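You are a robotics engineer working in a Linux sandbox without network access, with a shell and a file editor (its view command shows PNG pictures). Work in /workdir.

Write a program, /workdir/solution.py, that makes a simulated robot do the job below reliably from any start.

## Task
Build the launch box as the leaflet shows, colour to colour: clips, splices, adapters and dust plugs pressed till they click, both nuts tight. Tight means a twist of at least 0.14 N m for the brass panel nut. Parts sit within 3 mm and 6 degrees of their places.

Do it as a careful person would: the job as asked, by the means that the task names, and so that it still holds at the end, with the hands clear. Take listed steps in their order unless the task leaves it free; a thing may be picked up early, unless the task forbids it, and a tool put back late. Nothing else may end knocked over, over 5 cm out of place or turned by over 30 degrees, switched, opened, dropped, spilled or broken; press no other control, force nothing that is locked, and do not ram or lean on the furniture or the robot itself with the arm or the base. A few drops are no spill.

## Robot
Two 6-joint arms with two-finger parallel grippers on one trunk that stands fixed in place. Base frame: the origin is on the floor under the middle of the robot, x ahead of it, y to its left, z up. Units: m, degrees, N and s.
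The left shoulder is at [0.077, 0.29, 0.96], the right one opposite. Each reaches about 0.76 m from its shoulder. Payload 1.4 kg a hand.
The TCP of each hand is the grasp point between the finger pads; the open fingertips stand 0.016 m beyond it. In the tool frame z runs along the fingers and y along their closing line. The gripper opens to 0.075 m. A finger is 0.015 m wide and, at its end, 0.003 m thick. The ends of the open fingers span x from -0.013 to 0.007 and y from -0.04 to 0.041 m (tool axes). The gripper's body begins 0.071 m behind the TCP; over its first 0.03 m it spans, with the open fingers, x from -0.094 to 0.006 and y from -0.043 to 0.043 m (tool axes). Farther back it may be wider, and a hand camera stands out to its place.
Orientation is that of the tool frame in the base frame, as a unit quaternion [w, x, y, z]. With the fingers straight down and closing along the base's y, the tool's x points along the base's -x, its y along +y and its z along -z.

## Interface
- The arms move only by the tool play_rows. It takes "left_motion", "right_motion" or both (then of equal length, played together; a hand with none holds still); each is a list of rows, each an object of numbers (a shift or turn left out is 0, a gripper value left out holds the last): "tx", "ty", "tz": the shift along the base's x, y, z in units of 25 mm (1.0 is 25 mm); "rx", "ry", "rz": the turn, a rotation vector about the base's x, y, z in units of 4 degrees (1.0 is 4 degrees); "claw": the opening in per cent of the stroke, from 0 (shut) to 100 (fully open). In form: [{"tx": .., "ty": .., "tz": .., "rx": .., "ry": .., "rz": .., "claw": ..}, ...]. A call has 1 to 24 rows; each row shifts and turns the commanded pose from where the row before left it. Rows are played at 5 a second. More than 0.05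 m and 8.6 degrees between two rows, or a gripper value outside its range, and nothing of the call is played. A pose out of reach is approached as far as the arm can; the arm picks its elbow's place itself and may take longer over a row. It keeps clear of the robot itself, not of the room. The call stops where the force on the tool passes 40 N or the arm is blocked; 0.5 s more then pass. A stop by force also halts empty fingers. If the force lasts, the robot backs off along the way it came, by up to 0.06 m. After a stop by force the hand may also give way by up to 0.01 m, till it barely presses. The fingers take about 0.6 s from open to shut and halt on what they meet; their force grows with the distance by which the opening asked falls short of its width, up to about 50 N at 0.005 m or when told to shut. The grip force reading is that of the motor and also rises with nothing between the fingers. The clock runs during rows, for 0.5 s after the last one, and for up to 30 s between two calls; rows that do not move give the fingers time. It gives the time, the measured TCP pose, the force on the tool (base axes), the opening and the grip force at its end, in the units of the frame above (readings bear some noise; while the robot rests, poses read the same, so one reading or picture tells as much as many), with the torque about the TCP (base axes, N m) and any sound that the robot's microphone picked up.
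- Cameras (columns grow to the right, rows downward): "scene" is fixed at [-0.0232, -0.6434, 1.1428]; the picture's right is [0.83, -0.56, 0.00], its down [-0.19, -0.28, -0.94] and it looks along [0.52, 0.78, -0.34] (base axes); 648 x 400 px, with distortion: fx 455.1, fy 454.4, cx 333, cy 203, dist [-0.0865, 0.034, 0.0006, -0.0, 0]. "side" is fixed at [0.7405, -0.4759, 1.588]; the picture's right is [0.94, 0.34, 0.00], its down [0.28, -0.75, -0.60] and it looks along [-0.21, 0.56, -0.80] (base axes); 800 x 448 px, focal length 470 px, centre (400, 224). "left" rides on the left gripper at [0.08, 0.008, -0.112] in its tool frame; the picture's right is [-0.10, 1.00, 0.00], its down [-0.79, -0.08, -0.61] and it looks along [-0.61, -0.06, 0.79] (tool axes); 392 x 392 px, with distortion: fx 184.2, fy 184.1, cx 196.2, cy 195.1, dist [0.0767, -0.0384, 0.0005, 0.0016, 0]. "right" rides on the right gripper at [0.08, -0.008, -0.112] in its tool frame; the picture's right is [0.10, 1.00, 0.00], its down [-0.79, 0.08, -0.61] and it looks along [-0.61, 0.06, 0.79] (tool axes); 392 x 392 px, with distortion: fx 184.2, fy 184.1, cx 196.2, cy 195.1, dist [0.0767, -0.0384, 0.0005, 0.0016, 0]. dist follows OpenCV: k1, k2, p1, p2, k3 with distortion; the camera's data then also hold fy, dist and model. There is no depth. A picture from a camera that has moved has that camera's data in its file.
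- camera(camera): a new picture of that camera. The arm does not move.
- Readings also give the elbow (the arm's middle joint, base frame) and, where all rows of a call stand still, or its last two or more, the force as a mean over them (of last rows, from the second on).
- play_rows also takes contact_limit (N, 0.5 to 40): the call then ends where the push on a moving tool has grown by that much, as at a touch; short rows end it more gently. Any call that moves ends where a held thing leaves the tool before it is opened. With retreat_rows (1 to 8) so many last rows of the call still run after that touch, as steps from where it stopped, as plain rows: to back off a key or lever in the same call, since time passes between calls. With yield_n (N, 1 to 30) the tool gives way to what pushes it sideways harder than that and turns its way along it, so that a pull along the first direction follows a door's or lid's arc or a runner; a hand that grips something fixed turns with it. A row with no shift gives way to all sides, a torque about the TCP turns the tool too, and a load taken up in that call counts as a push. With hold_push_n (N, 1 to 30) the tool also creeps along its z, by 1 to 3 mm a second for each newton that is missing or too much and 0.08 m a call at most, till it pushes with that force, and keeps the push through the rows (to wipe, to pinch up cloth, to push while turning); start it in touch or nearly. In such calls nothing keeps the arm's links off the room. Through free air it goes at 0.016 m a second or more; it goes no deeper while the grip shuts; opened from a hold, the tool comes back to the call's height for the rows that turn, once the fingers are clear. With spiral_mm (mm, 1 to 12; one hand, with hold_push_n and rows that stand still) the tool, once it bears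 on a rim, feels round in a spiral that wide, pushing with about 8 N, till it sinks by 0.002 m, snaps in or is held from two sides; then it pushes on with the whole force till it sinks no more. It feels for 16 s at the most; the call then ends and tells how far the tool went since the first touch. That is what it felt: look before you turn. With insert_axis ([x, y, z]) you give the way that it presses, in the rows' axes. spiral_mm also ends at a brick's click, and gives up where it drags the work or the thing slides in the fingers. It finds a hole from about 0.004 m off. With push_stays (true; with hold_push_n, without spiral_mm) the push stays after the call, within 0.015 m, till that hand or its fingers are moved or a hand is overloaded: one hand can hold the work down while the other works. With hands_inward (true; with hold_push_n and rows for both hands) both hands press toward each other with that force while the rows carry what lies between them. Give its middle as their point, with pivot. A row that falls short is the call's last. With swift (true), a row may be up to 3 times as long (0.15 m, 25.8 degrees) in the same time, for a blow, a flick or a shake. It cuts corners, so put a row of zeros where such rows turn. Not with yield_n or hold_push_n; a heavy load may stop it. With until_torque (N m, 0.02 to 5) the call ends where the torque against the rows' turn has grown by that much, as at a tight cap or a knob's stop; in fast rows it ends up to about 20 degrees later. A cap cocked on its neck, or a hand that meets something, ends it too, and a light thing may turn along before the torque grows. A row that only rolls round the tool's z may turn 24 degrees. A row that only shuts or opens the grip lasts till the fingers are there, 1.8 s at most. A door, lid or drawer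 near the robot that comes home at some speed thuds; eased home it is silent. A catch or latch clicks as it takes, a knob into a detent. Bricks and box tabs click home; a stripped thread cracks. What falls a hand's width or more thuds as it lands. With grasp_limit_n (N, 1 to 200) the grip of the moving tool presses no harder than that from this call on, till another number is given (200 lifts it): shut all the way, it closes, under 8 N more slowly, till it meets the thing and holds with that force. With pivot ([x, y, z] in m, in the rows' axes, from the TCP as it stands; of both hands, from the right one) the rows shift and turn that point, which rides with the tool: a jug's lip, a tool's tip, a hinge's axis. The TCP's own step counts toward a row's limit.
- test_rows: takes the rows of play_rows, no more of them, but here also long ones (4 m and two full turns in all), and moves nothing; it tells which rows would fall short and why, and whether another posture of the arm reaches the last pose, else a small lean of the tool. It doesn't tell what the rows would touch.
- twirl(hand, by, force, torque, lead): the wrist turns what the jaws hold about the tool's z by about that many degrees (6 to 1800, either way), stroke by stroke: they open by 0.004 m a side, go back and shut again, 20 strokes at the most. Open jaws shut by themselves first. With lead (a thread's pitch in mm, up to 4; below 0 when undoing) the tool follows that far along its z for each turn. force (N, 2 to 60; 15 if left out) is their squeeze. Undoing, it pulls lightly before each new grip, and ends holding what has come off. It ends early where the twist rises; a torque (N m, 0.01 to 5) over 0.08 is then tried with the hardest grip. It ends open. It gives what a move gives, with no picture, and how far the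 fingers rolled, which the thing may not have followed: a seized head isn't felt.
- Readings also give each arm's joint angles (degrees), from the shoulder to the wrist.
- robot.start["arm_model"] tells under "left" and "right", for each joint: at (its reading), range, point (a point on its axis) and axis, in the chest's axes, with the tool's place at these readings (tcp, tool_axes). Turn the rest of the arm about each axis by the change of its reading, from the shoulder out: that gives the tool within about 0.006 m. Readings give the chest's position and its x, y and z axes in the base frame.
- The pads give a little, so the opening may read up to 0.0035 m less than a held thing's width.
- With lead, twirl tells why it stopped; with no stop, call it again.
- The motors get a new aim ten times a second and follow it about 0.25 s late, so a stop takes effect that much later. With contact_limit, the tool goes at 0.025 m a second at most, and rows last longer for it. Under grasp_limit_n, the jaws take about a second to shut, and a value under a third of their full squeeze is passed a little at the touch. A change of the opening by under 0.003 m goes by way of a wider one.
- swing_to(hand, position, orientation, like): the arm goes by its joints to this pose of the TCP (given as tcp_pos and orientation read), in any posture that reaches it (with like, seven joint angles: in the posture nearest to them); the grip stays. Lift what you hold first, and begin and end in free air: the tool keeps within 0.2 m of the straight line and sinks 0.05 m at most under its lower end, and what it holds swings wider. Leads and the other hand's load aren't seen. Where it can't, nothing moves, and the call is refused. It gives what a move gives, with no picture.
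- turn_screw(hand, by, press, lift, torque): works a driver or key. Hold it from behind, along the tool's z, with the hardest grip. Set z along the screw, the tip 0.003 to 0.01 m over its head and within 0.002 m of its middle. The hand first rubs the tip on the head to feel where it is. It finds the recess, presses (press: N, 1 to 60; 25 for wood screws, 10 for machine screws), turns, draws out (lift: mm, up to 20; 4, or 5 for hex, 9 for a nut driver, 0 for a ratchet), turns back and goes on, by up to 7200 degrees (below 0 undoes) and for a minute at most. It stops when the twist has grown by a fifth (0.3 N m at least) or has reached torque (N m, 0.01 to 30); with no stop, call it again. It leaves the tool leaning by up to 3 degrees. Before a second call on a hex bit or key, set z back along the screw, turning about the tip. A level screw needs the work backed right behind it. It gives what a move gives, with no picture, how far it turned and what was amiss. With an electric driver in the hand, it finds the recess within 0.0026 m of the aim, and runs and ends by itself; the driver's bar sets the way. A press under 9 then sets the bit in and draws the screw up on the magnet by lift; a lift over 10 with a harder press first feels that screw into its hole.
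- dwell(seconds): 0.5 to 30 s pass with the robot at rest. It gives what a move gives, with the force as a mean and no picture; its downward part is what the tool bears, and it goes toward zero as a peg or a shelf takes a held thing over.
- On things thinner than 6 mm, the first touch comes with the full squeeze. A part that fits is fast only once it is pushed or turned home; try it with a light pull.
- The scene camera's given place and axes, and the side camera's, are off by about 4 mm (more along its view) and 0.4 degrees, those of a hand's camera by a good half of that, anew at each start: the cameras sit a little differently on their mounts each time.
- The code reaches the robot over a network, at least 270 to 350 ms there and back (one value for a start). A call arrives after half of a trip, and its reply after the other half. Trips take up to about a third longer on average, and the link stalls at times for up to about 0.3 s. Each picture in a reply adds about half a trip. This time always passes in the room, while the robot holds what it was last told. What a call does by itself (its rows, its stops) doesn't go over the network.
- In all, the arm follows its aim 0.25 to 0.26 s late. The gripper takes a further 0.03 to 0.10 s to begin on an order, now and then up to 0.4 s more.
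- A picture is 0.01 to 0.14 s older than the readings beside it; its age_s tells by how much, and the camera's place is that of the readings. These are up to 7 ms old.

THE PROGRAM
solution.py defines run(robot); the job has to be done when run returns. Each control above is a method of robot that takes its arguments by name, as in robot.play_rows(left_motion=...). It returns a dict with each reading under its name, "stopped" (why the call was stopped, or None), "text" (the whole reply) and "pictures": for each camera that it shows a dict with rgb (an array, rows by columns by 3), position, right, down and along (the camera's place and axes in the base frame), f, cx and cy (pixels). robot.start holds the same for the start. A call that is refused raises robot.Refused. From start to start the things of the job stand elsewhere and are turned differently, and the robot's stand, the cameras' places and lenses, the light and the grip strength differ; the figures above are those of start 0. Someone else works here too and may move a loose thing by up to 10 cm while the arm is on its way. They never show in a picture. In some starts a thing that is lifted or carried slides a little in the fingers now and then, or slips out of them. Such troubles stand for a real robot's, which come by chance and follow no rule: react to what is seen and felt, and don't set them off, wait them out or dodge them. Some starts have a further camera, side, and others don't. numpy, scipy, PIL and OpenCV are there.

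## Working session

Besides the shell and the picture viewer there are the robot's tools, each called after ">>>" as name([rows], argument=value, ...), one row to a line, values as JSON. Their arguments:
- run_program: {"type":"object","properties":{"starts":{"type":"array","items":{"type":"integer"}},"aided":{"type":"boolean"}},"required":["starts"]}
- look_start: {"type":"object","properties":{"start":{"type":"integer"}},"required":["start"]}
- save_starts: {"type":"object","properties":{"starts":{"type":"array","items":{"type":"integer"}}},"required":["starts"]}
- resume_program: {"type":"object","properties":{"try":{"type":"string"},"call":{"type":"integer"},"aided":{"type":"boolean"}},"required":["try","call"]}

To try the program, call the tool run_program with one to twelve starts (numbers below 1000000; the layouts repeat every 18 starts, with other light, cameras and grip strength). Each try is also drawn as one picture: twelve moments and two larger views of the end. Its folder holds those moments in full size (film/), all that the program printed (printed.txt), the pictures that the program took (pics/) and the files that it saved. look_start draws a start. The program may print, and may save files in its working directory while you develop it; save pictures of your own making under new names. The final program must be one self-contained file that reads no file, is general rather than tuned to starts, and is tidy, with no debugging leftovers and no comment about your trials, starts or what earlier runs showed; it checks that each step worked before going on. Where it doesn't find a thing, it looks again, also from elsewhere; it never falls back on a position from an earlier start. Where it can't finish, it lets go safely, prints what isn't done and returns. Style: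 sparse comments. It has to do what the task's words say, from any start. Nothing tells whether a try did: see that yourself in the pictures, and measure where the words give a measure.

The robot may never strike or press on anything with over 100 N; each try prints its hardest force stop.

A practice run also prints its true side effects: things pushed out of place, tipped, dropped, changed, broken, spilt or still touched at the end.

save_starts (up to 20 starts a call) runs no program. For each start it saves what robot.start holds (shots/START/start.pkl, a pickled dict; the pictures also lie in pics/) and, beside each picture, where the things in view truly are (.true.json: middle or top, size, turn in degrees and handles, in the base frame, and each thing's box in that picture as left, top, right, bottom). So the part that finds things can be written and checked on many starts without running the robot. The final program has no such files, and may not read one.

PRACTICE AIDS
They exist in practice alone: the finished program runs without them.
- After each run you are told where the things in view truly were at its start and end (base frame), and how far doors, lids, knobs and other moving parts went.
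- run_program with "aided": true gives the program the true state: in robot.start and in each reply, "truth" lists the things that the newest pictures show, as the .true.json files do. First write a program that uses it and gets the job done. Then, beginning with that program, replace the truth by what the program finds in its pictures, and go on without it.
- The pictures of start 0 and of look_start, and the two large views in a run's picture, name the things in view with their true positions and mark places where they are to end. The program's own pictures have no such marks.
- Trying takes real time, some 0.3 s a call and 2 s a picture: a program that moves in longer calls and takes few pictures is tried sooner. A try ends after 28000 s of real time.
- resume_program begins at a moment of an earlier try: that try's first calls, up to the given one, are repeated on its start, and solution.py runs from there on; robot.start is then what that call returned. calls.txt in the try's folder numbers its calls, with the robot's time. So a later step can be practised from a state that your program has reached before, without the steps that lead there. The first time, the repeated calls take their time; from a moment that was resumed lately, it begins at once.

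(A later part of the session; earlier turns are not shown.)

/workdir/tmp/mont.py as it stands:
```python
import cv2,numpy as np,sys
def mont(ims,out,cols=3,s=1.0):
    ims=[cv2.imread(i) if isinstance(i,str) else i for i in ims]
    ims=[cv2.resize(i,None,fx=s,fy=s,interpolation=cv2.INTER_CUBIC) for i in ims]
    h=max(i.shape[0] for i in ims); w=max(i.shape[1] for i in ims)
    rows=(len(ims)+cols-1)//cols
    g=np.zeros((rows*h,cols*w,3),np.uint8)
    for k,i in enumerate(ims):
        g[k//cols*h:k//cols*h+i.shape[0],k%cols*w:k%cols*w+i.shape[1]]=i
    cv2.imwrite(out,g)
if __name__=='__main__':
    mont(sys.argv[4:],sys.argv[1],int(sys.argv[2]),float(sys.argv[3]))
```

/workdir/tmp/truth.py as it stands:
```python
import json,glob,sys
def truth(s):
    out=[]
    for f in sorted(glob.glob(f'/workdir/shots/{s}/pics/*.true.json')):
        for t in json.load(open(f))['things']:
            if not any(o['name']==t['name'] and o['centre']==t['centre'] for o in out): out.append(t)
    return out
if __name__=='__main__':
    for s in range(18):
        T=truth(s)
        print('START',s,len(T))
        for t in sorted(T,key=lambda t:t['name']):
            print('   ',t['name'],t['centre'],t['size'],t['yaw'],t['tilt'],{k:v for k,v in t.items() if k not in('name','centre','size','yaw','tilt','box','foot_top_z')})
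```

```bash
cd /workdir && grep -A 45 "tighten" runs/031_start0/trace.txt | cut -c1-130 | head -75
```

```text
 1068 #813  tighten nut 1
         stroke 193 total 193 Tz 0.10 F [ 3.4 -0.5  0.4] 
         stroke 192 total 385 Tz 0.08 F [ 8.6  2.  -1.5] 
         stroke 192 total 577 Tz 0.10 F [4.  0.6 0.2] 
         stroke 191 total 768 Tz 0.11 F [ 6.   2.4 -1.5] 
         stroke 192 total 960 Tz 0.10 F [ 6.1  1.6 -2.7] 
         stroke 191 total 1151 Tz 0.08 F [ 7.4  3.1 -1.9] 
         stroke 192 total 1343 Tz 0.01 F [ 3.9  1.6 -0.4] 
         stroke 191 total 1535 Tz 0.09 F [ 5.6  2.  -2.2] 
         stroke 191 total 1725 Tz 0.31 F [ 5.3  1.6 -1.3] 
  ! 945 play_rows stopped in row 4 (left hand): the held thing left the tool; the commanded pose is now the measured one []
         stroke 142 total 1868 Tz -0.09 F [ 3.7  1.  -0.7] row 4 (left hand): the held t
  ! 956 play_rows stopped in row 23 (left hand): the held thing left the tool; the commanded pose is now the measured one []
         stroke 111 total 1978 Tz -0.03 F [-1.1  0.4  0.8] row 23 (left hand): the held 
  ! 975 play_rows stopped in row 20 (left hand): the held thing left the tool; the commanded pose is now the measured one []
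         stroke 98 total 2076 Tz -0.07 F [-0.3  0.  -0.6] row 20 (left hand): the held 
  ! 994 play_rows stopped in row 17 (left hand): the held thing left the tool; the commanded pose is now the measured one []
         stroke 83 total 2159 Tz 0.05 F [ 0.6 -0.2  0.7] row 17 (left hand): the held 
  ! 1005 play_rows stopped in row 19 (left hand): the held thing left the tool; the commanded pose is now the measured one []
         stroke 86 total 2245 Tz -0.09 F [2.3 0.6 0.1] row 19 (left hand): the held 
  ! 1024 play_rows stopped in row 22 (left hand): the held thing left the tool; the commanded pose is now the measured one []
         stroke 102 total 2348 Tz -0.07 F [ 2.9  0.7 -0.1] row 22 (left hand): the held 
  ! 1035 play_rows stopped in row 23 (left hand): the held thing left the tool; the commanded pose is now the measured one []
         stroke 109 total 2456 Tz -0.05 F [ 7.   1.9 -0.8] row 23 (left hand): the held 
  ! 1053 play_rows stopped in row 16 (left hand): the held thing left the tool; the commanded pose is now the measured one []
         stroke 73 total 2530 Tz -0.03 F [-1.2 -0.4  0.2] row 16 (left hand): the held 
  ! 1063 play_rows stopped in row 16 (left hand): the held thing left the tool; the commanded pose is now the measured one []
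         stroke 69 total 2599 Tz -0.07 F [ 4.7  1.7 -0.4] row 16 (left hand): the held 
  ! 1073 play_rows stopped in row 22 (left hand): the held thing left the tool; the commanded pose is now the measured one []
         stroke 105 total 2704 Tz -0.09 F [ 2.5 -0.8 -1.1] row 22 (left hand): the held 
  ! 1085 play_rows stopped in row 18 (left hand): the held thing left the tool; the commanded pose is now the measured one []
         stroke 81 total 2785 Tz -0.02 F [-3.3 -1.1  0.7] row 18 (left hand): the held 
Trying again: the nut does not get tight.
 1538 #1092 do nut 1
 1538 #1092  bring_case 
 1538 #1092   locate case/None(459,328,0.0 y-74 t0)
 1541 #1094  tighten nut 1
         stroke 191 total 2976 Tz 0.12 F [ 1.6 -1.1  1.1] 
  ! 1132 play_rows stopped in row 24 (left hand): the held thing left the tool; the commanded pose is now the measured one []
         stroke 121 total 3096 Tz -0.06 F [-2.6 -0.4 -0.5] row 24 (left hand): the held 
  ! 1144 play_rows stopped in row 18 (left hand): the held thing left the tool; the commanded pose is now the measured one []
         stroke 85 total 3182 Tz -0.04 F [-3.6 -1.5  0.3] row 18 (left hand): the held 
  ! 1154 play_rows stopped in row 24 (left hand): the held thing left the tool; the commanded pose is now the measured one []
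         stroke 114 total 3296 Tz -0.09 F [-4.1 -1.4  0. ] row 24 (left hand): the held 
  ! 1173 play_rows stopped in row 16 (left hand): the held thing left the tool; the commanded pose is now the measured one []
         stroke 73 total 3369 Tz -0.06 F [ 3.4  1.6 -0.6] row 16 (left hand): the held 
  ! 1183 play_rows stopped in row 18 (left hand): the held thing left the tool; the commanded pose is now the measured one []
         stroke 82 total 3451 Tz -0.03 F [-1.1  0.1 -0.2] row 18 (left hand): the held 
  ! 1200 play_rows stopped in row 4 (left hand): the held thing left the tool; the commanded pose is now the measured one []
         stroke 142 total 3593 Tz -0.09 F [0.2 0.1 0.7] row 4 (left hand): the held t
  ! 1212 play_rows stopped in row 21 (left hand): the held thing left the tool; the commanded pose is now the measured one []
         stroke 95 total 3688 Tz -0.07 F [ 0.2 -0.7 -0.5] row 21 (left hand): the held 
  ! 1224 play_rows stopped in row 16 (left hand): the held thing left the tool; the commanded pose is now the measured one []
         stroke 70 total 3758 Tz -0.06 F [ 4.4  2.4 -0.5] row 16 (left hand): the held 
  ! 1236 play_rows stopped in row 24 (left hand): the held thing left the tool; the commanded pose is now the measured one []
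         stroke 116 total 3874 Tz -0.08 F [-5.9 -1.5 -0.2] row 24 (left hand): the held 
  ! 1247 play_rows stopped in row 11 (left hand): the held thing left the tool; the commanded pose is now the measured one []
         stroke 173 total 4047 Tz -0.06 F [-3.5 -0.8 -0.1] row 11 (left hand): the held 
  ! 1259 play_rows stopped in row 19 (left hand): the held thing left the tool; the commanded pose is now the measured one []
         stroke 90 total 4136 Tz -0.04 F [-3.1  0.5  0.2] row 19 (left hand): the held 
  ! 1277 play_rows stopped in row 24 (left hand): the held thing left the tool; the commanded pose is now the measured one []
         stroke 114 total 4250 Tz -0.08 F [ 0.5  0.6 -0.5] row 24 (left hand): the held 
  ! 1293 play_rows stopped in row 10 (left hand): the held thing left the tool; the commanded pose is now the measured one []
         stroke 164 total 4415 Tz 0.03 F [-7.8 -1.9 -0.2] row 10 (left hand): the held 
  ! 1311 play_rows stopped in row 16 (left hand): the held thing left the tool; the commanded pose is now the measured one []
         stroke 72 total 4486 Tz -0.05 F [5.8 1.7 0. ] row 16 (left hand): the held 
  ! 1323 play_rows stopped in row 20 (left hand): the held thing left the tool; the commanded pose is now the measured one []
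         stroke 95 total 4582 Tz -0.05 F [ 3.7  0.4 -0.7] row 20 (left hand): the held 
         stroke 189 total 4771 Tz 0.45 F [ 2.2  0.6 -1.9] 
  ! 1348 play_rows stopped in row 6 (left hand): the held thing left the tool; the commanded pose is now the measured one []
         stroke 150 total 4921 Tz -0.08 F [ 0.8 -0.3 -1.3] row 6 (left hand): the held t
  ! 1359 play_rows stopped in row 24 (left hand): the held thing left the tool; the commanded pose is now the measured one []
         stroke 123 total 5044 Tz -0.04 F [-0.7 -0.4 -0.8] row 24 (left hand): the held 
  ! 1371 play_rows stopped in row 24 (left hand): the held thing left the tool; the commanded pose is now the measured one []
         stroke 112 total 5157 Tz -0.07 F [ 4.5  0.1 -0.1] row 24 (left hand): the held 
```

```bash
cd /workdir && for s in 9 14 11 1 4 7 10 12 16 13; do echo "== $s"; awk '/tighten nut/{print; n=0} /stroke/{n++; if(n<=14) printf("%s/%s/%s%s ", $2,$4,$6, ($0 ~ /held/ ? "H" : ($0 ~ /row/ ? "S":"")))} /Trying|Giving/{print "\n" substr($0,1,60)} / do /{print "\n" $0}' runs/031_start$s/trace.txt | grep -v '^$' | awk '/do nut 1/{f=1} f' | head -${N:-14} | cut -c1-330; done
```

```text
== 9
 1230 #988 do nut 1
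 1479 #1158  tighten nut 1
193/193/0.13 192/386/0.10 194/580/0.06 193/773/0.12 193/966/0.05 194/1160/0.08 194/1354/0.05 182/1536/-0.16S 81/1617/-0.05H 94/1711/-0.05H 90/1801/-0.04H 76/1877/-0.02H 188/2066/0.45 99/2165/-0.01H 
Trying again: the nut does not get tight.
 2033 #1506 do nut 1
 2036 #1508  tighten nut 1
190/3096/0.24 105/3201/-0.05H 120/3321/-0.03H 189/3510/0.30 108/3619/-0.10H 89/3708/-0.07H 91/3799/-0.09H 87/3886/-0.06H 124/4011/0.01H 191/4202/0.36 144/4346/-0.10H 189/4535/0.35 192/4727/0.23 191/4918/0.36 
Trying again: the nut does not get tight.
 2617 #1873 do nut 1
 2620 #1875  tighten nut 1
79/5908/0.01H 77/5984/-0.07H 111/6095/-0.08H 157/6252/-0.08H 100/6352/0.03H 41/6393/-0.08S 121/6514/-0.05H 77/6591/-0.10H 88/6679/-0.04H 108/6787/-0.08H 188/6975/0.44 100/7075/-0.09H 124/7199/-0.03H 179/7378/-0.05H 
Trying again: the nut does not get tight.
 3164 #2258 do nut 1
 3175 #2268  tighten nut 1
== 14
  820 #616 do nut 1
  892 #668  tighten nut 1
194/194/0.08 193/387/0.10 193/580/0.08 193/773/0.07 193/965/0.11 191/1157/0.08 192/1349/0.09 192/1541/0.29 7/1548/-0.17S 9/1557/-0.20S 190/1747/0.27 20/1767/-0.16S 191/1957/0.36 94/2052/-0.08H 
Trying again: the nut does not get tight.
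 1312 #905 do nut 1
 1319 #913  tighten nut 1
66/2773/-0.04H 118/2891/-0.07H 103/2994/-0.06H 97/3090/-0.08H 97/3187/-0.03H 189/3375/0.32 195/3570/0.08 193/3763/0.25 170/3933/-0.03H 192/4125/0.22 105/4230/-0.07H 192/4422/0.38 193/4615/0.33 191/4806/0.35 
Trying again: the nut does not get tight.
 1782 #1163 do nut 1
 1784 #1165  tighten nut 1
193/5913/0.45 193/6106/0.42 3/6109/-0.28S 18/6127/-0.14S 191/6318/0.37 193/6511/0.18 5/6516/-0.31S 191/6707/0.42 144/6851/-0.05H 165/7016/-0.01H 186/7202/-0.04H 191/7393/0.40 193/7586/0.38 145/7731/-0.06H 
Trying again: the nut does not get tight.
 2210 #1383 do nut 1
 2213 #1385  tighten nut 1
== 11
== 1
 1203 #1010 do nut 1
Trying again: the case is not where it was.
 1366 #1141 do nut 1
 1504 #1258  tighten nut 1
192/192/0.09 193/385/0.07 193/578/0.06 193/772/0.07 192/964/0.07 192/1156/0.07 192/1348/0.06 191/1539/-0.01S 192/1731/0.22 80/1811/-0.07H 188/1999/0.24 73/2072/-0.11H 188/2260/0.32 191/2451/0.32 
Trying again: the nut does not get tight.
 2086 #1642 do nut 1
Trying again: the case is not to be seen.
 2323 #1817 do nut 1
 2336 #1828  tighten nut 1
192/3471/0.30 190/3662/0.36 190/3852/0.32 190/4042/0.22 188/4230/0.24 190/4420/0.18 188/4608/0.19 86/4695/-0.06H 188/4883/0.23 188/5071/0.25 161/5232/0.02H 190/5422/0.26 167/5589/-0.05H 15/5605/-0.13S 
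Trying again: the nut does not get tight.
 2897 #2194 do nut 1
 2909 #2205  tighten nut 1
== 4
 1092 #895 do nut 1
 1207 #987  tighten nut 1
193/193/0.11 193/386/0.10 195/580/0.08 195/776/0.10 194/970/0.10 194/1164/0.05 193/1357/0.11 15/1372/-0.07S 20/1393/-0.05S 32/1424/-0.09S 
 1495 #1177 do nut 2
Trying again: the nut is not where it was.
 1606 #1253 do nut 2
Trying again: the case is not where it was.
 1696 #1320 do nut 2
Trying again: the case is not where it was.
 1826 #1432 do nut 2
Trying again: the case is not where it was.
 1932 #1519 do nut 2
Trying again: the nut is not where it was.
 1962 #1541 do nut 2
== 7
 1061 #829 do nut 1
 1116 #864  tighten nut 1
191/191/0.12 191/381/0.08 193/574/0.09 192/766/0.09 191/957/0.11 193/1150/0.10 191/1341/0.07 10/1351/-0.10S 3/1353/-0.07S 4/1358/-0.10S 
 1323 #983 do nut 2
Trying again: the right arm stopped: stopped in row 4 (right
 1353 #1003 do nut 2
 1584 #1178  tighten nut 2
196/196/0.08 194/390/0.10 192/582/0.10 194/776/0.08 196/971/0.09 195/1167/0.08 194/1361/0.05 172/1533/-0.09S 88/1621/-0.05H 171/1792/-0.08H 85/1877/-0.05H 101/1978/-0.04H 102/2080/-0.02H 85/2164/-0.09H 
Trying again: the nut does not get tight.
 2009 #1424 do nut 2
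 2013 #1428  tighten nut 2
74/2830/-0.06H 110/2941/-0.02H 81/3022/-0.04H 79/3100/-0.04H 119/3219/0.01H 102/3321/-0.03H 126/3446/-0.03H 192/3638/0.25 191/3830/0.23 107/3936/-0.10H 126/4063/-0.01H 91/4153/-0.04H 142/4295/-0.09H 114/4409/-0.07H 
Trying again: the nut does not get tight.
 2420 #1652 do nut 2
== 10
 1593 #1317 do nut 1
 1703 #1403  tighten nut 1
193/193/0.07 196/389/0.07 192/581/0.07 193/774/0.12 195/969/0.07 192/1161/0.08 192/1353/0.06 176/1529/-0.05S 12/1541/-0.12S 123/1664/-0.07H 77/1741/-0.07H 72/1814/-0.05H 2/1816/-0.21S 16/1831/-0.19S 
Trying again: the nut does not get tight.
 2108 #1649 do nut 1
 2111 #1651  tighten nut 1
2/2235/-0.18S 6/2241/-0.24S 105/2346/-0.04H 189/2535/0.32 50/2585/-0.24S 191/2776/0.24 192/2968/0.17 2/2971/-0.22S 14/2985/-0.09S 192/3177/0.22 89/3266/-0.10H 10/3276/-0.18S 37/3313/-0.22S 
 2361 #1807 do nut 2
 2431 #1860  tighten nut 2
193/193/0.06 193/386/0.09 195/581/0.10 194/775/0.08 193/968/0.10 194/1162/0.09 195/1357/0.08 182/1539/-0.09S 192/1731/0.35 75/1806/-0.07H 190/1996/0.27 99/2095/0.00H 2/2097/-0.15S 194/2291/0.20 
Trying again: the nut does not get tight.
 2862 #2094 do nut 2
 2870 #2102  tighten nut 2
192/3094/0.30 17/3111/-0.16S 190/3301/0.39 192/3493/0.28 145/3638/-0.03H 18/3655/-0.24S 193/3848/0.27 24/3872/-0.17S 4/3877/-0.28S 191/4068/0.44 4/4072/-0.30S 6/4078/-0.27S 192/4270/0.38 191/4461/0.39 
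== 12
 1053 #815 do nut 1
 1209 #931  tighten nut 1
194/194/0.11 194/388/0.08 193/581/0.08 193/774/0.10 193/967/0.06 193/1160/0.07 191/1351/0.09 18/1369/-0.11S 5/1373/-0.12S 15/1388/-0.06S 
 1458 #1091 do nut 2
 1629 #1213  tighten nut 2
193/193/0.11 193/386/0.11 192/578/0.10 192/770/0.06 193/963/0.09 193/1156/0.08 193/1349/0.06 171/1519/-0.13S 147/1666/-0.04H 12/1678/-0.22S 191/1869/-0.03H 188/2057/0.30 189/2246/0.40 98/2344/-0.07H 
Trying again: the case is not where it was.
 2144 #1508 do nut 2
 2148 #1510  tighten nut 2
74/3329/-0.06H 82/3410/-0.03H 30/3441/-0.17S 16/3457/-0.29S 136/3593/-0.02H 
Trying again: the case is not where it was.
 2279 #1613 do nut 2
 2284 #1617  tighten nut 2
Trying again: the case is not where it was.
== 16
  921 #705 do nut 1
 1018 #778  tighten nut 1
193/193/0.08 192/385/0.13 194/579/0.08 194/773/0.10 194/967/0.06 195/1162/0.05 194/1356/0.09 177/1534/-0.18S 191/1725/0.32 192/1917/0.31 123/2041/-0.06H 189/2229/0.46 191/2420/0.37 194/2614/0.35 
Trying again: the nut does not get tight.
 1512 #1047 do nut 1
 1523 #1057  tighten nut 1
192/3465/0.19 193/3658/0.24 193/3851/0.17 193/4044/0.31 15/4059/-0.08S 16/4075/-0.18S 191/4266/0.27 192/4458/0.36 192/4650/0.32 193/4843/0.29 191/5034/0.28 193/5227/0.34 192/5419/0.34 191/5610/0.38 
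Trying again: the nut does not get tight.
 2059 #1337 do nut 1
 2062 #1339  tighten nut 1
192/6954/0.36 192/7146/0.29 192/7338/0.24 191/7530/0.15 95/7624/-0.04H 191/7816/0.25 194/8009/0.25 192/8202/0.21 194/8395/0.20 193/8588/0.29 194/8782/0.22 192/8974/0.20 193/9166/0.23 192/9359/0.22 
Trying again: the nut does not get tight.
 2609 #1615 do nut 1
 2612 #1617  tighten nut 1
== 13
 1098 #859 do nut 1
Trying again: the right arm stopped: stopped in row 9 (right
 1136 #885 do nut 1
 1278 #977  tighten nut 1
193/193/0.07 192/385/0.12 193/578/0.08 191/769/0.06 193/962/0.07 193/1155/0.05 192/1347/0.10 18/1365/-0.10S 157/1522/-0.15S 110/1632/-0.01H 189/1822/0.37 188/2010/-0.05H 101/2111/-0.05H 81/2192/-0.05H 
Trying again: the nut does not get tight.
 1793 #1282 do nut 1
 1795 #1284  tighten nut 1
192/3070/0.30 90/3160/-0.04H 14/3174/-0.13S 141/3315/-0.05H 93/3409/-0.07H 188/3597/0.39 93/3690/-0.08H 154/3844/-0.07H 99/3943/-0.06H 107/4051/-0.07H 137/4188/-0.09H 138/4326/-0.09H 97/4422/-0.06H 122/4545/-0.01H 
Trying again: the nut does not get tight.
 2310 #1615 do nut 1
 2357 #1654  tighten nut 1
115/5300/-0.08H 3/5304/-0.22S 123/5427/0.03H 7/5434/-0.24S 189/5623/0.24 5/5628/-0.21S 186/5814/-0.06H 100/5914/-0.02H 3/5917/-0.22S 130/6047/-0.05H 
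Trying again: the case is not where it was.
```

```bash
cd /workdir && grep -n "until_torque" runs/031_start0/calls.txt | head -14 | cut -c1-260; grep -h "stopped" runs/031_start*/trace.txt | grep -o "stopped.*" | sed 's/row [0-9]*/row N/; s/[0-9.]* N/X N/' | cut -c1-120 | sort | uniq -c; grep -h "stroke" runs/031_start*/trace.txt | grep -o "row.*" | sed 's/row [0-9]*/row N/' | cut -c1-26 | sort | uniq -c
```

```text
      2 stopped (left hand): the force on the tool passed its limit at X N (the readings are from after the stop); the commanded
     10 stopped (left hand): the held thing left the tool; the commanded pose is now the measured one []
      2 stopped (right hand): the force on the tool passed its limit at X N (the readings are from after the stop); the commande
      1 stopped in rowX N (left hand): the held thing left the tool; the commanded pose is now the measured one ['heard: thud']
    503 stopped in rowX N (left hand): the held thing left the tool; the commanded pose is now the measured one []
      2 stopped in rowX N (right hand): the held thing left the tool; the commanded pose is now the measured one []
      2 stopped: stopped in rowX N (left hand): the held thing left the tool; the commanded pose is now the measured one.
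      2 stopped: stopped in rowX N (right hand): the held thing left the tool; the commanded pose is now the measured one.
    502 row N (left hand): the hel
    122 row N (left hand): the tor
```

```bash
cd /workdir && grep -v "stroke\|touch " runs/031_start7/trace.txt | grep -v "left the tool; the commanded pose is now the measured one \[\]" | awk '/#1652/{f=1} f' | cut -c1-170 | head -50; ls runs/031_start7/
```

```text
 2420 #1652 do nut 2
 2420 #1652  bring_case 
 2420 #1652   locate case/None(448,228,0.0 y-90 t0)
 2422 #1654  tighten nut 2
            weak panel 0.62 pic 242
            weak panel 0.65 pic 244
            weak panel 0.67 pic 245
            weak panel 0.65 pic 246
            weak panel 0.62 pic 247
            weak panel 0.63 pic 248
            weak panel 0.65 pic 250
Trying again: the nut does not get tight.
 2820 #1885 do nut 2
 2820 #1885  bring_case 
 2820 #1885   locate case/None(432,229,0.0 y-100 t0)
 2824 #1889  tighten nut 2
            weak panel 0.65 pic 267
            weak panel 0.68 pic 268
            weak panel 0.65 pic 270
  ! 2113 play_rows stopped in row 21 (left hand): the held thing left the tool; the commanded pose is now the measured one ['heard: thud']
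  ! 2114 swing_to None ['heard: thud']
Trying again: the nut does not get tight.
 3238 #2120 do nut 2
 3238 #2120  bring_case 
 3238 #2120   locate case/None(416,236,0.0 y-111 t0)
 3245 #2126   slide_case 
 3245 #2126    clear place/None(453,275,0.0 y-112 t0) case/None(415,239,0.0 y-111 t0)
 3245 #2126    locate case/None(415,239,0.0 y-111 t0)
 3279 #2151   locate case/None(418,256,0.0 y-114 t0)
 3282 #2153   slide_case 
 3282 #2153    clear place/None(454,273,0.0 y-109 t0) case/None(413,246,0.0 y-115 t0)
 3282 #2153    locate case/None(413,246,0.0 y-115 t0)
 3306 #2168   locate case/None(421,251,0.0 y-112 t0)
 3309 #2170   slide_case 
 3309 #2170    clear place/None(466,268,0.0 y-110 t0) case/None(420,245,0.0 y-111 t0)
 3309 #2170    locate case/None(420,245,0.0 y-111 t0)
 3335 #2186   locate case/None(426,250,0.0 y-111 t0)
 3338 #2188   slide_case 
 3338 #2188    clear place/None(456,271,0.0 y-108 t0) case/None(424,244,0.0 y-110 t0)
 3338 #2188    locate case/None(424,244,0.0 y-110 t0)
 3366 #2207   locate case/None(425,253,0.0 y-111 t0)
Trying again: the case does not get within reach.
 3369 #2209 do nut 2
 3369 #2209  bring_case 
 3369 #2209   locate case/None(426,248,0.0 y-111 t0)
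 3371 #2211   slide_case 
 3371 #2211    clear place/None(462,268,0.0 y-112 t0) case/None(426,248,0.0 y-111 t0)
 3371 #2211    locate case/None(426,248,0.0 y-111 t0)
 3399 #2230   locate case/None(428,256,0.0 y-113 t0)
 3402 #2232   slide_case 
calls.txt
film
film.png
log.pkl
pics
printed.txt
solution.py
st_1003.pkl
st_1424.pkl
st_1652.pkl
st_1885.pkl
st_2120.pkl
st_2209.pkl
st_225.pkl
st_2484.pkl
st_287.pkl
st_344.pkl
st_454.pkl
st_510.pkl
st_589.pkl
st_695.pkl
st_786.pkl
st_829.pkl
st_983.pkl
tr_1421.pkl
tr_1649.pkl
tr_1882.pkl
tr_2117.pkl
tr_2209.pkl
tr_2481.pkl
tr_2718.pkl
tr_506.pkl
tr_999.pkl
trace.txt
trouble_1421.png
trouble_1649.png
trouble_1882.png
trouble_2117.png
trouble_2209.png
trouble_2481.png
trouble_2718.png
trouble_506.png
trouble_999.png
```

View /workdir/runs/031_start7/film.png

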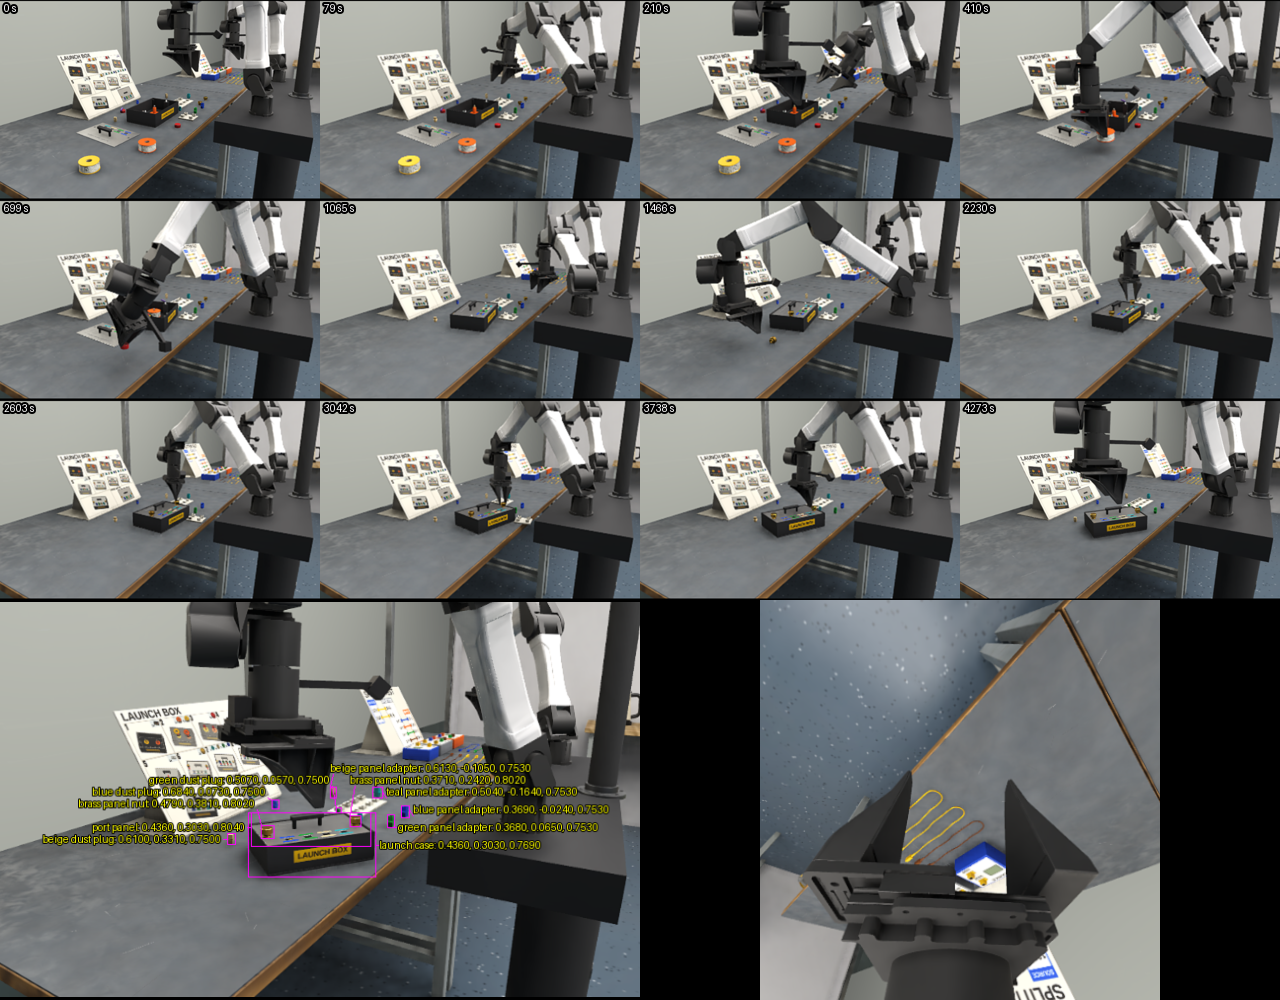

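```bash
cd /workdir && grep -v "stroke" runs/031_start4/trace.txt | awk '/#1177/{f=1} f' | cut -c1-150 | head -70
```

```text
 1495 #1177 do nut 2
 1495 #1177  bring_case 
 1495 #1177   locate case/None(422,548,0.0 y-57 t0)
 1507 #1188  inspect nut/3(650,-178,0.8 y0 t0)
            -> True nut/3(651,-177,0.0 y-5 t0)
 1527 #1202  shift nut/3(651,-177,0.0 y-5 t0)
 1527 #1202   take right nut/3(651,-177,0.0 y-5 t0) G(c1.6 p36 o37)
             -> width 20.7 grip [-1.34  0.47  0.25  0.3   0.85 -0.24]
 1548 #1218   set_down right 
 1563 #1228  inspect nut/3(446,136,0.0 y70 t0)
            -> True nut/3(448,134,0.0 y127 t135)
 1593 #1246  shift nut/3(448,134,0.0 y127 t135)
 1593 #1246   take left nut/3(448,134,0.0 y127 t135) G(c0.2 p10 o37)
Trying again: the nut is not where it was.
 1606 #1253 do nut 2
 1606 #1253  bring_case 
 1606 #1253   locate case/None(422,546,0.0 y-57 t0)
 1610 #1255  inspect nut/3(444,135,-0.3 y146 t135)
            -> True nut/3(447,135,0.0 y10 t0)
 1623 #1264  take left nut/3(447,135,0.0 y10 t0) G(c0.2 p0 o37)
            -> width 20.7 grip [ 1.    0.74 -0.33 -0.46 -0.7   1.1 ]
 1652 #1286  fit nut 2
            weak panel 0.52 pic 161
Trying again: the case is not where it was.
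 1680 #1310 set_down left 
 1696 #1320 do nut 2
 1696 #1320  bring_case 
 1696 #1320   locate case/None(422,547,0.0 y-57 t0)
 1710 #1331  inspect nut/3(437,196,0.0 y8 t0)
            -> True nut/3(437,195,0.0 y4 t0)
 1735 #1353  take left nut/3(437,195,0.0 y4 t0) G(c0.7 p0 o37)
            -> width 20.7 grip [ 1.06  0.83  1.94  0.09 -0.31  0.  ]
 1778 #1392  fit nut 2
            weak panel 0.47 pic 170
Trying again: the case is not where it was.
 1806 #1416 set_down left 
 1826 #1432 do nut 2
 1826 #1432  bring_case 
 1826 #1432   locate case/None(422,547,0.0 y-57 t0)
 1839 #1443  inspect nut/3(449,304,0.0 y7 t0)
            -> True nut/3(448,305,0.0 y-6 t0)
 1857 #1458  take left nut/3(448,305,0.0 y-6 t0) G(c0.2 p0 o37)
            -> width 20.7 grip [ 0.56  0.2  -0.86  0.58 -0.69  0.33]
 1892 #1490  fit nut 2
            weak panel 0.55 pic 179
Trying again: the case is not where it was.
 1915 #1511 set_down left 
 1932 #1519 do nut 2
 1932 #1519  bring_case 
 1932 #1519   locate case/None(422,548,0.0 y-57 t0)
 1935 #1521  inspect nut/3(438,201,0.0 y-160 t0)
            -> True nut/3(440,201,0.0 y-5 t0)
 1944 #1527  take left nut/3(440,201,0.0 y-5 t0) G(c0.4 p0 o37)
Trying again: the nut is not where it was.
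 1962 #1541 do nut 2
 1962 #1541  bring_case 
 1962 #1541   locate case/None(421,547,0.0 y-57 t0)
 1975 #1552  inspect nut/3(470,274,1.2 y0 t0)
            -> True nut/3(470,276,0.0 y-1 t0)
 2001 #1574  take left nut/3(470,276,0.0 y-1 t0) G(c0.2 p0 o37)
            -> width 20.4 grip [ 0.09 -0.2   2.86 -0.12 -0.2  -1.91]
 2026 #1596  fit nut 2
            weak panel 0.52 pic 192
Trying again: the case is not where it was.
 2053 #1620 set_down left 
 2078 #1639 do nut 2
 2078 #1639  bring_case 
 2078 #1639   locate case/None(422,546,0.0 y-57 t0)
 2091 #1650  inspect nut/3(448,306,0.0 y-7 t0)
            -> True nut/3(448,306,0.0 y3 t0)
```

```bash
cd /workdir && cat tmp/t39.py tmp/replay.py tmp/t50.py | head -90; python3 tmp/t50.py 031 2>&1 | tail -40 | cut -c1-170
```

```text
from replay import *
from mont import mont
ims=[]
for a in sys.argv[3:]:
    run,ii=a.split(':'); L=logs(run)
    for i in ii.split(','):
        l=L[int(i)]; b,v,arm=scene(l); k=int(sys.argv[2]); im=overlay(b,v,k); im=im[:300*k] if k<3 else im[110*k:230*k,136*k:256*k]; im=im.copy(); cv2.putText(im,f"{run[3:]}:{i} {l['tag']}",(3,14),0,.5,(255,255,255),1); ims.append(im)
mont(ims,'/workdir/tmp/a.png',int(sys.argv[1]))
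import sys, pickle, importlib.util, numpy as np, cv2
sys.path.insert(0,'/workdir/tmp')
from truth import truth
import glob
src='\n\n\n'.join(open(f).read() for f in sorted(glob.glob('/workdir/src/[a-h]_*.py')))
open('/tmp/S_replay.py','w').write(src)
spec = importlib.util.spec_from_file_location('S', '/tmp/S_replay.py'); S = importlib.util.module_from_spec(spec); sys.modules['S'] = S; spec.loader.exec_module(S)
from S import *
np.set_printoptions(precision=2, suppress=True, linewidth=200)
class R: pass
def load(run):
    L=pickle.load(open(f'/workdir/runs/{run}/log.pkl','rb')); st=pickle.load(open(f'/workdir/runs/{run}/state.pkl','rb'))
    r=R(); r.start=st['start']; job=Job(r); return job,L,st
def mkview(job,l):
    v=View(l['pic']); v.arm=getattr(job,l['h']); v.q,v.lash,v.width=l['q'],l['lash'],l['width']; v.arm.locate(v); return v
def all_truth(L,s=None):
    out=[]
    for l in L:
        for t in l.get('truth') or []:
            if not any(o['name']==t['name'] and norm(np.array(o['centre'])-t['centre'])<.01 for o in out): out.append(t)
    return out
def thue(t):
    w=t['name'].split(); return CLASS.get(w[0]) or {'hub':RED,'mechanical':PURPLE}.get(w[0])
class Stub(Arm):
    def __init__(s, tool): s._t = tool; s.load = None
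    tool = property(lambda s: s._t)
def logs(run): return pickle.load(open(f'/workdir/runs/{run}/log.pkl','rb'))
def scene(l):
    v = View(l['pic']); v.T, v.tool, v.width = l['T'], l['tool'], l['width']
    v.fingers = v.covered([apply(v.tool, X) for X in hand_pieces(v.width + 1.5 * MM)]); v.hand = v.hidden = grown(v.fingers, 3)
    b = Bench(); arm = Stub(v.tool); v.arm = arm
    for kind, hue, T, on in l['things']:
        t = getattr(b, kind) if kind in ('case', 'panel') else Thing(kind, hue); t.known = True
        if kind not in ('case', 'panel'): b.parts.append(t)
        t.on = arm if on == 'held' else getattr(b, on) if on else None
        t.local = T if t.on is None else inv(v.tool if on == 'held' else t.on.T) @ T
        if on == 'held': arm.load = t
    return b, v, arm
U6 = np.repeat([MM, rad(1)], 3)
def resurvey(run, verbose=False):
    s = int(run.split('start')[1]); r = R(); r.start = pickle.load(open(f'/workdir/shots/{s}/start.pkl', 'rb')); job = Job(r); b = job.bench; views = []
    L = logs(run); n = next((i for i, l in enumerate(L) if 'things' in l and len(l['things']) > 5), len(L))
    for i, l in enumerate(L[:min(n, 36)]):
        v = mkview(job, l); ok = b.calibrate(v); views.append(v)
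        if verbose: print(i, l['h'], l['tag'], ok, [(k, round(sc, 2)) for k, M, sc in l.get('spot', [])])
    for v in views: v.arm.locate(v)
    for f in b.frames: f.put(job.rig.place(f.kind))
    b.chart(views)
    for i, v in enumerate(views):
        old = list(b.parts); b.notice(v)
        for p in b.parts:
            if p not in old: p.born = i
    return job, views, L
def overlay(b, view, k=2):
    img = cv2.resize(np.uint8(view.rgb), None, fx=k, fy=k, interpolation=cv2.INTER_CUBIC)
    def dots(uv, c):
        for u, v in (uv + .5) * k - .5: cv2.circle(img, (int(u * 16), int(v * 16)), 10, c, -1, cv2.LINE_AA, 4)
    for f in b.frames:
        try: dots(view.pixel(apply(f.T, visible_edges(view, b.model(f), inv(view.T) @ f.T)[0])), (0, 255, 0))
        except Exception: pass
    for p in b.parts:
        if (p.centre - view.T[:3, 3]) @ view.T[:3, 2] > .03: dots(view.pixel(p.hull), (255, 255, 255) if p.on else (255, 0, 255))
    return img[..., ::-1].copy()
def state(run, name):
    for n in ('Spy',): setattr(S, n, object)
    return pickle.load(open(f'/workdir/runs/{run}/{name}.pkl', 'rb'))
def survey(s):
    L = pickle.load(open(f'/tmp/survey{s}.pkl', 'rb')); sc = [scene(l) for l in L]
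    return sc[0][0], [x[1] for x in sc], L
from replay import *
import os
for d in sorted(glob.glob('/workdir/runs/'+sys.argv[1]+'_*')):
    run=os.path.basename(d); L=logs(run); s=int(run.split('start')[1]); known={}; out=[]; handled=[]
    for t in truth(s%18): known.setdefault(t['name'],[]).append(np.array(t['centre']))
    for i,l in enumerate(L):
        for k,h,T,on in l.get('things',[]):
            if on=='held': handled.append((i,k,h))
        for t in l['truth'] or []:
            c=np.array(t['centre']); K=known.setdefault(t['name'],[])
            if K and min(norm(c-k) for k in K)>.025:
                mine=any(k in t['name'] and (h is None or h==thue(t)) and i-j<8 for j,k,h in handled)
                if not mine and c[2]<.79: out.append('%s@%ds#%d %s d%.0f'%(t['name'],l['t'],l['n'],(c[:2]*1e3).round().astype(int),1e3*min(norm(c-k) for k in K)))
031_start0 T4434 []
031_start1 T4768 []
031_start10 T4561 ['mechanical splice@931s#717 [361 -52] d34']
031_start11 T1414 []
031_start12 T2524 []
031_start13 T4525 []
031_start14 T4356 []
031_start16 T4848 ['yellow launch spool@416s#307 [403 173] d53']
031_start4 T3324 []
031_start6 T1191 []
031_start7 T4246 ['mechanical splice@652s#512 [645 309] d90', 'brass panel nut@1362s#1008 [ 447 -164] d41', 'launch case@3427s#2249 [463 298] d54', 'yellow launch spool@3
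031_start9 T4879 []
```

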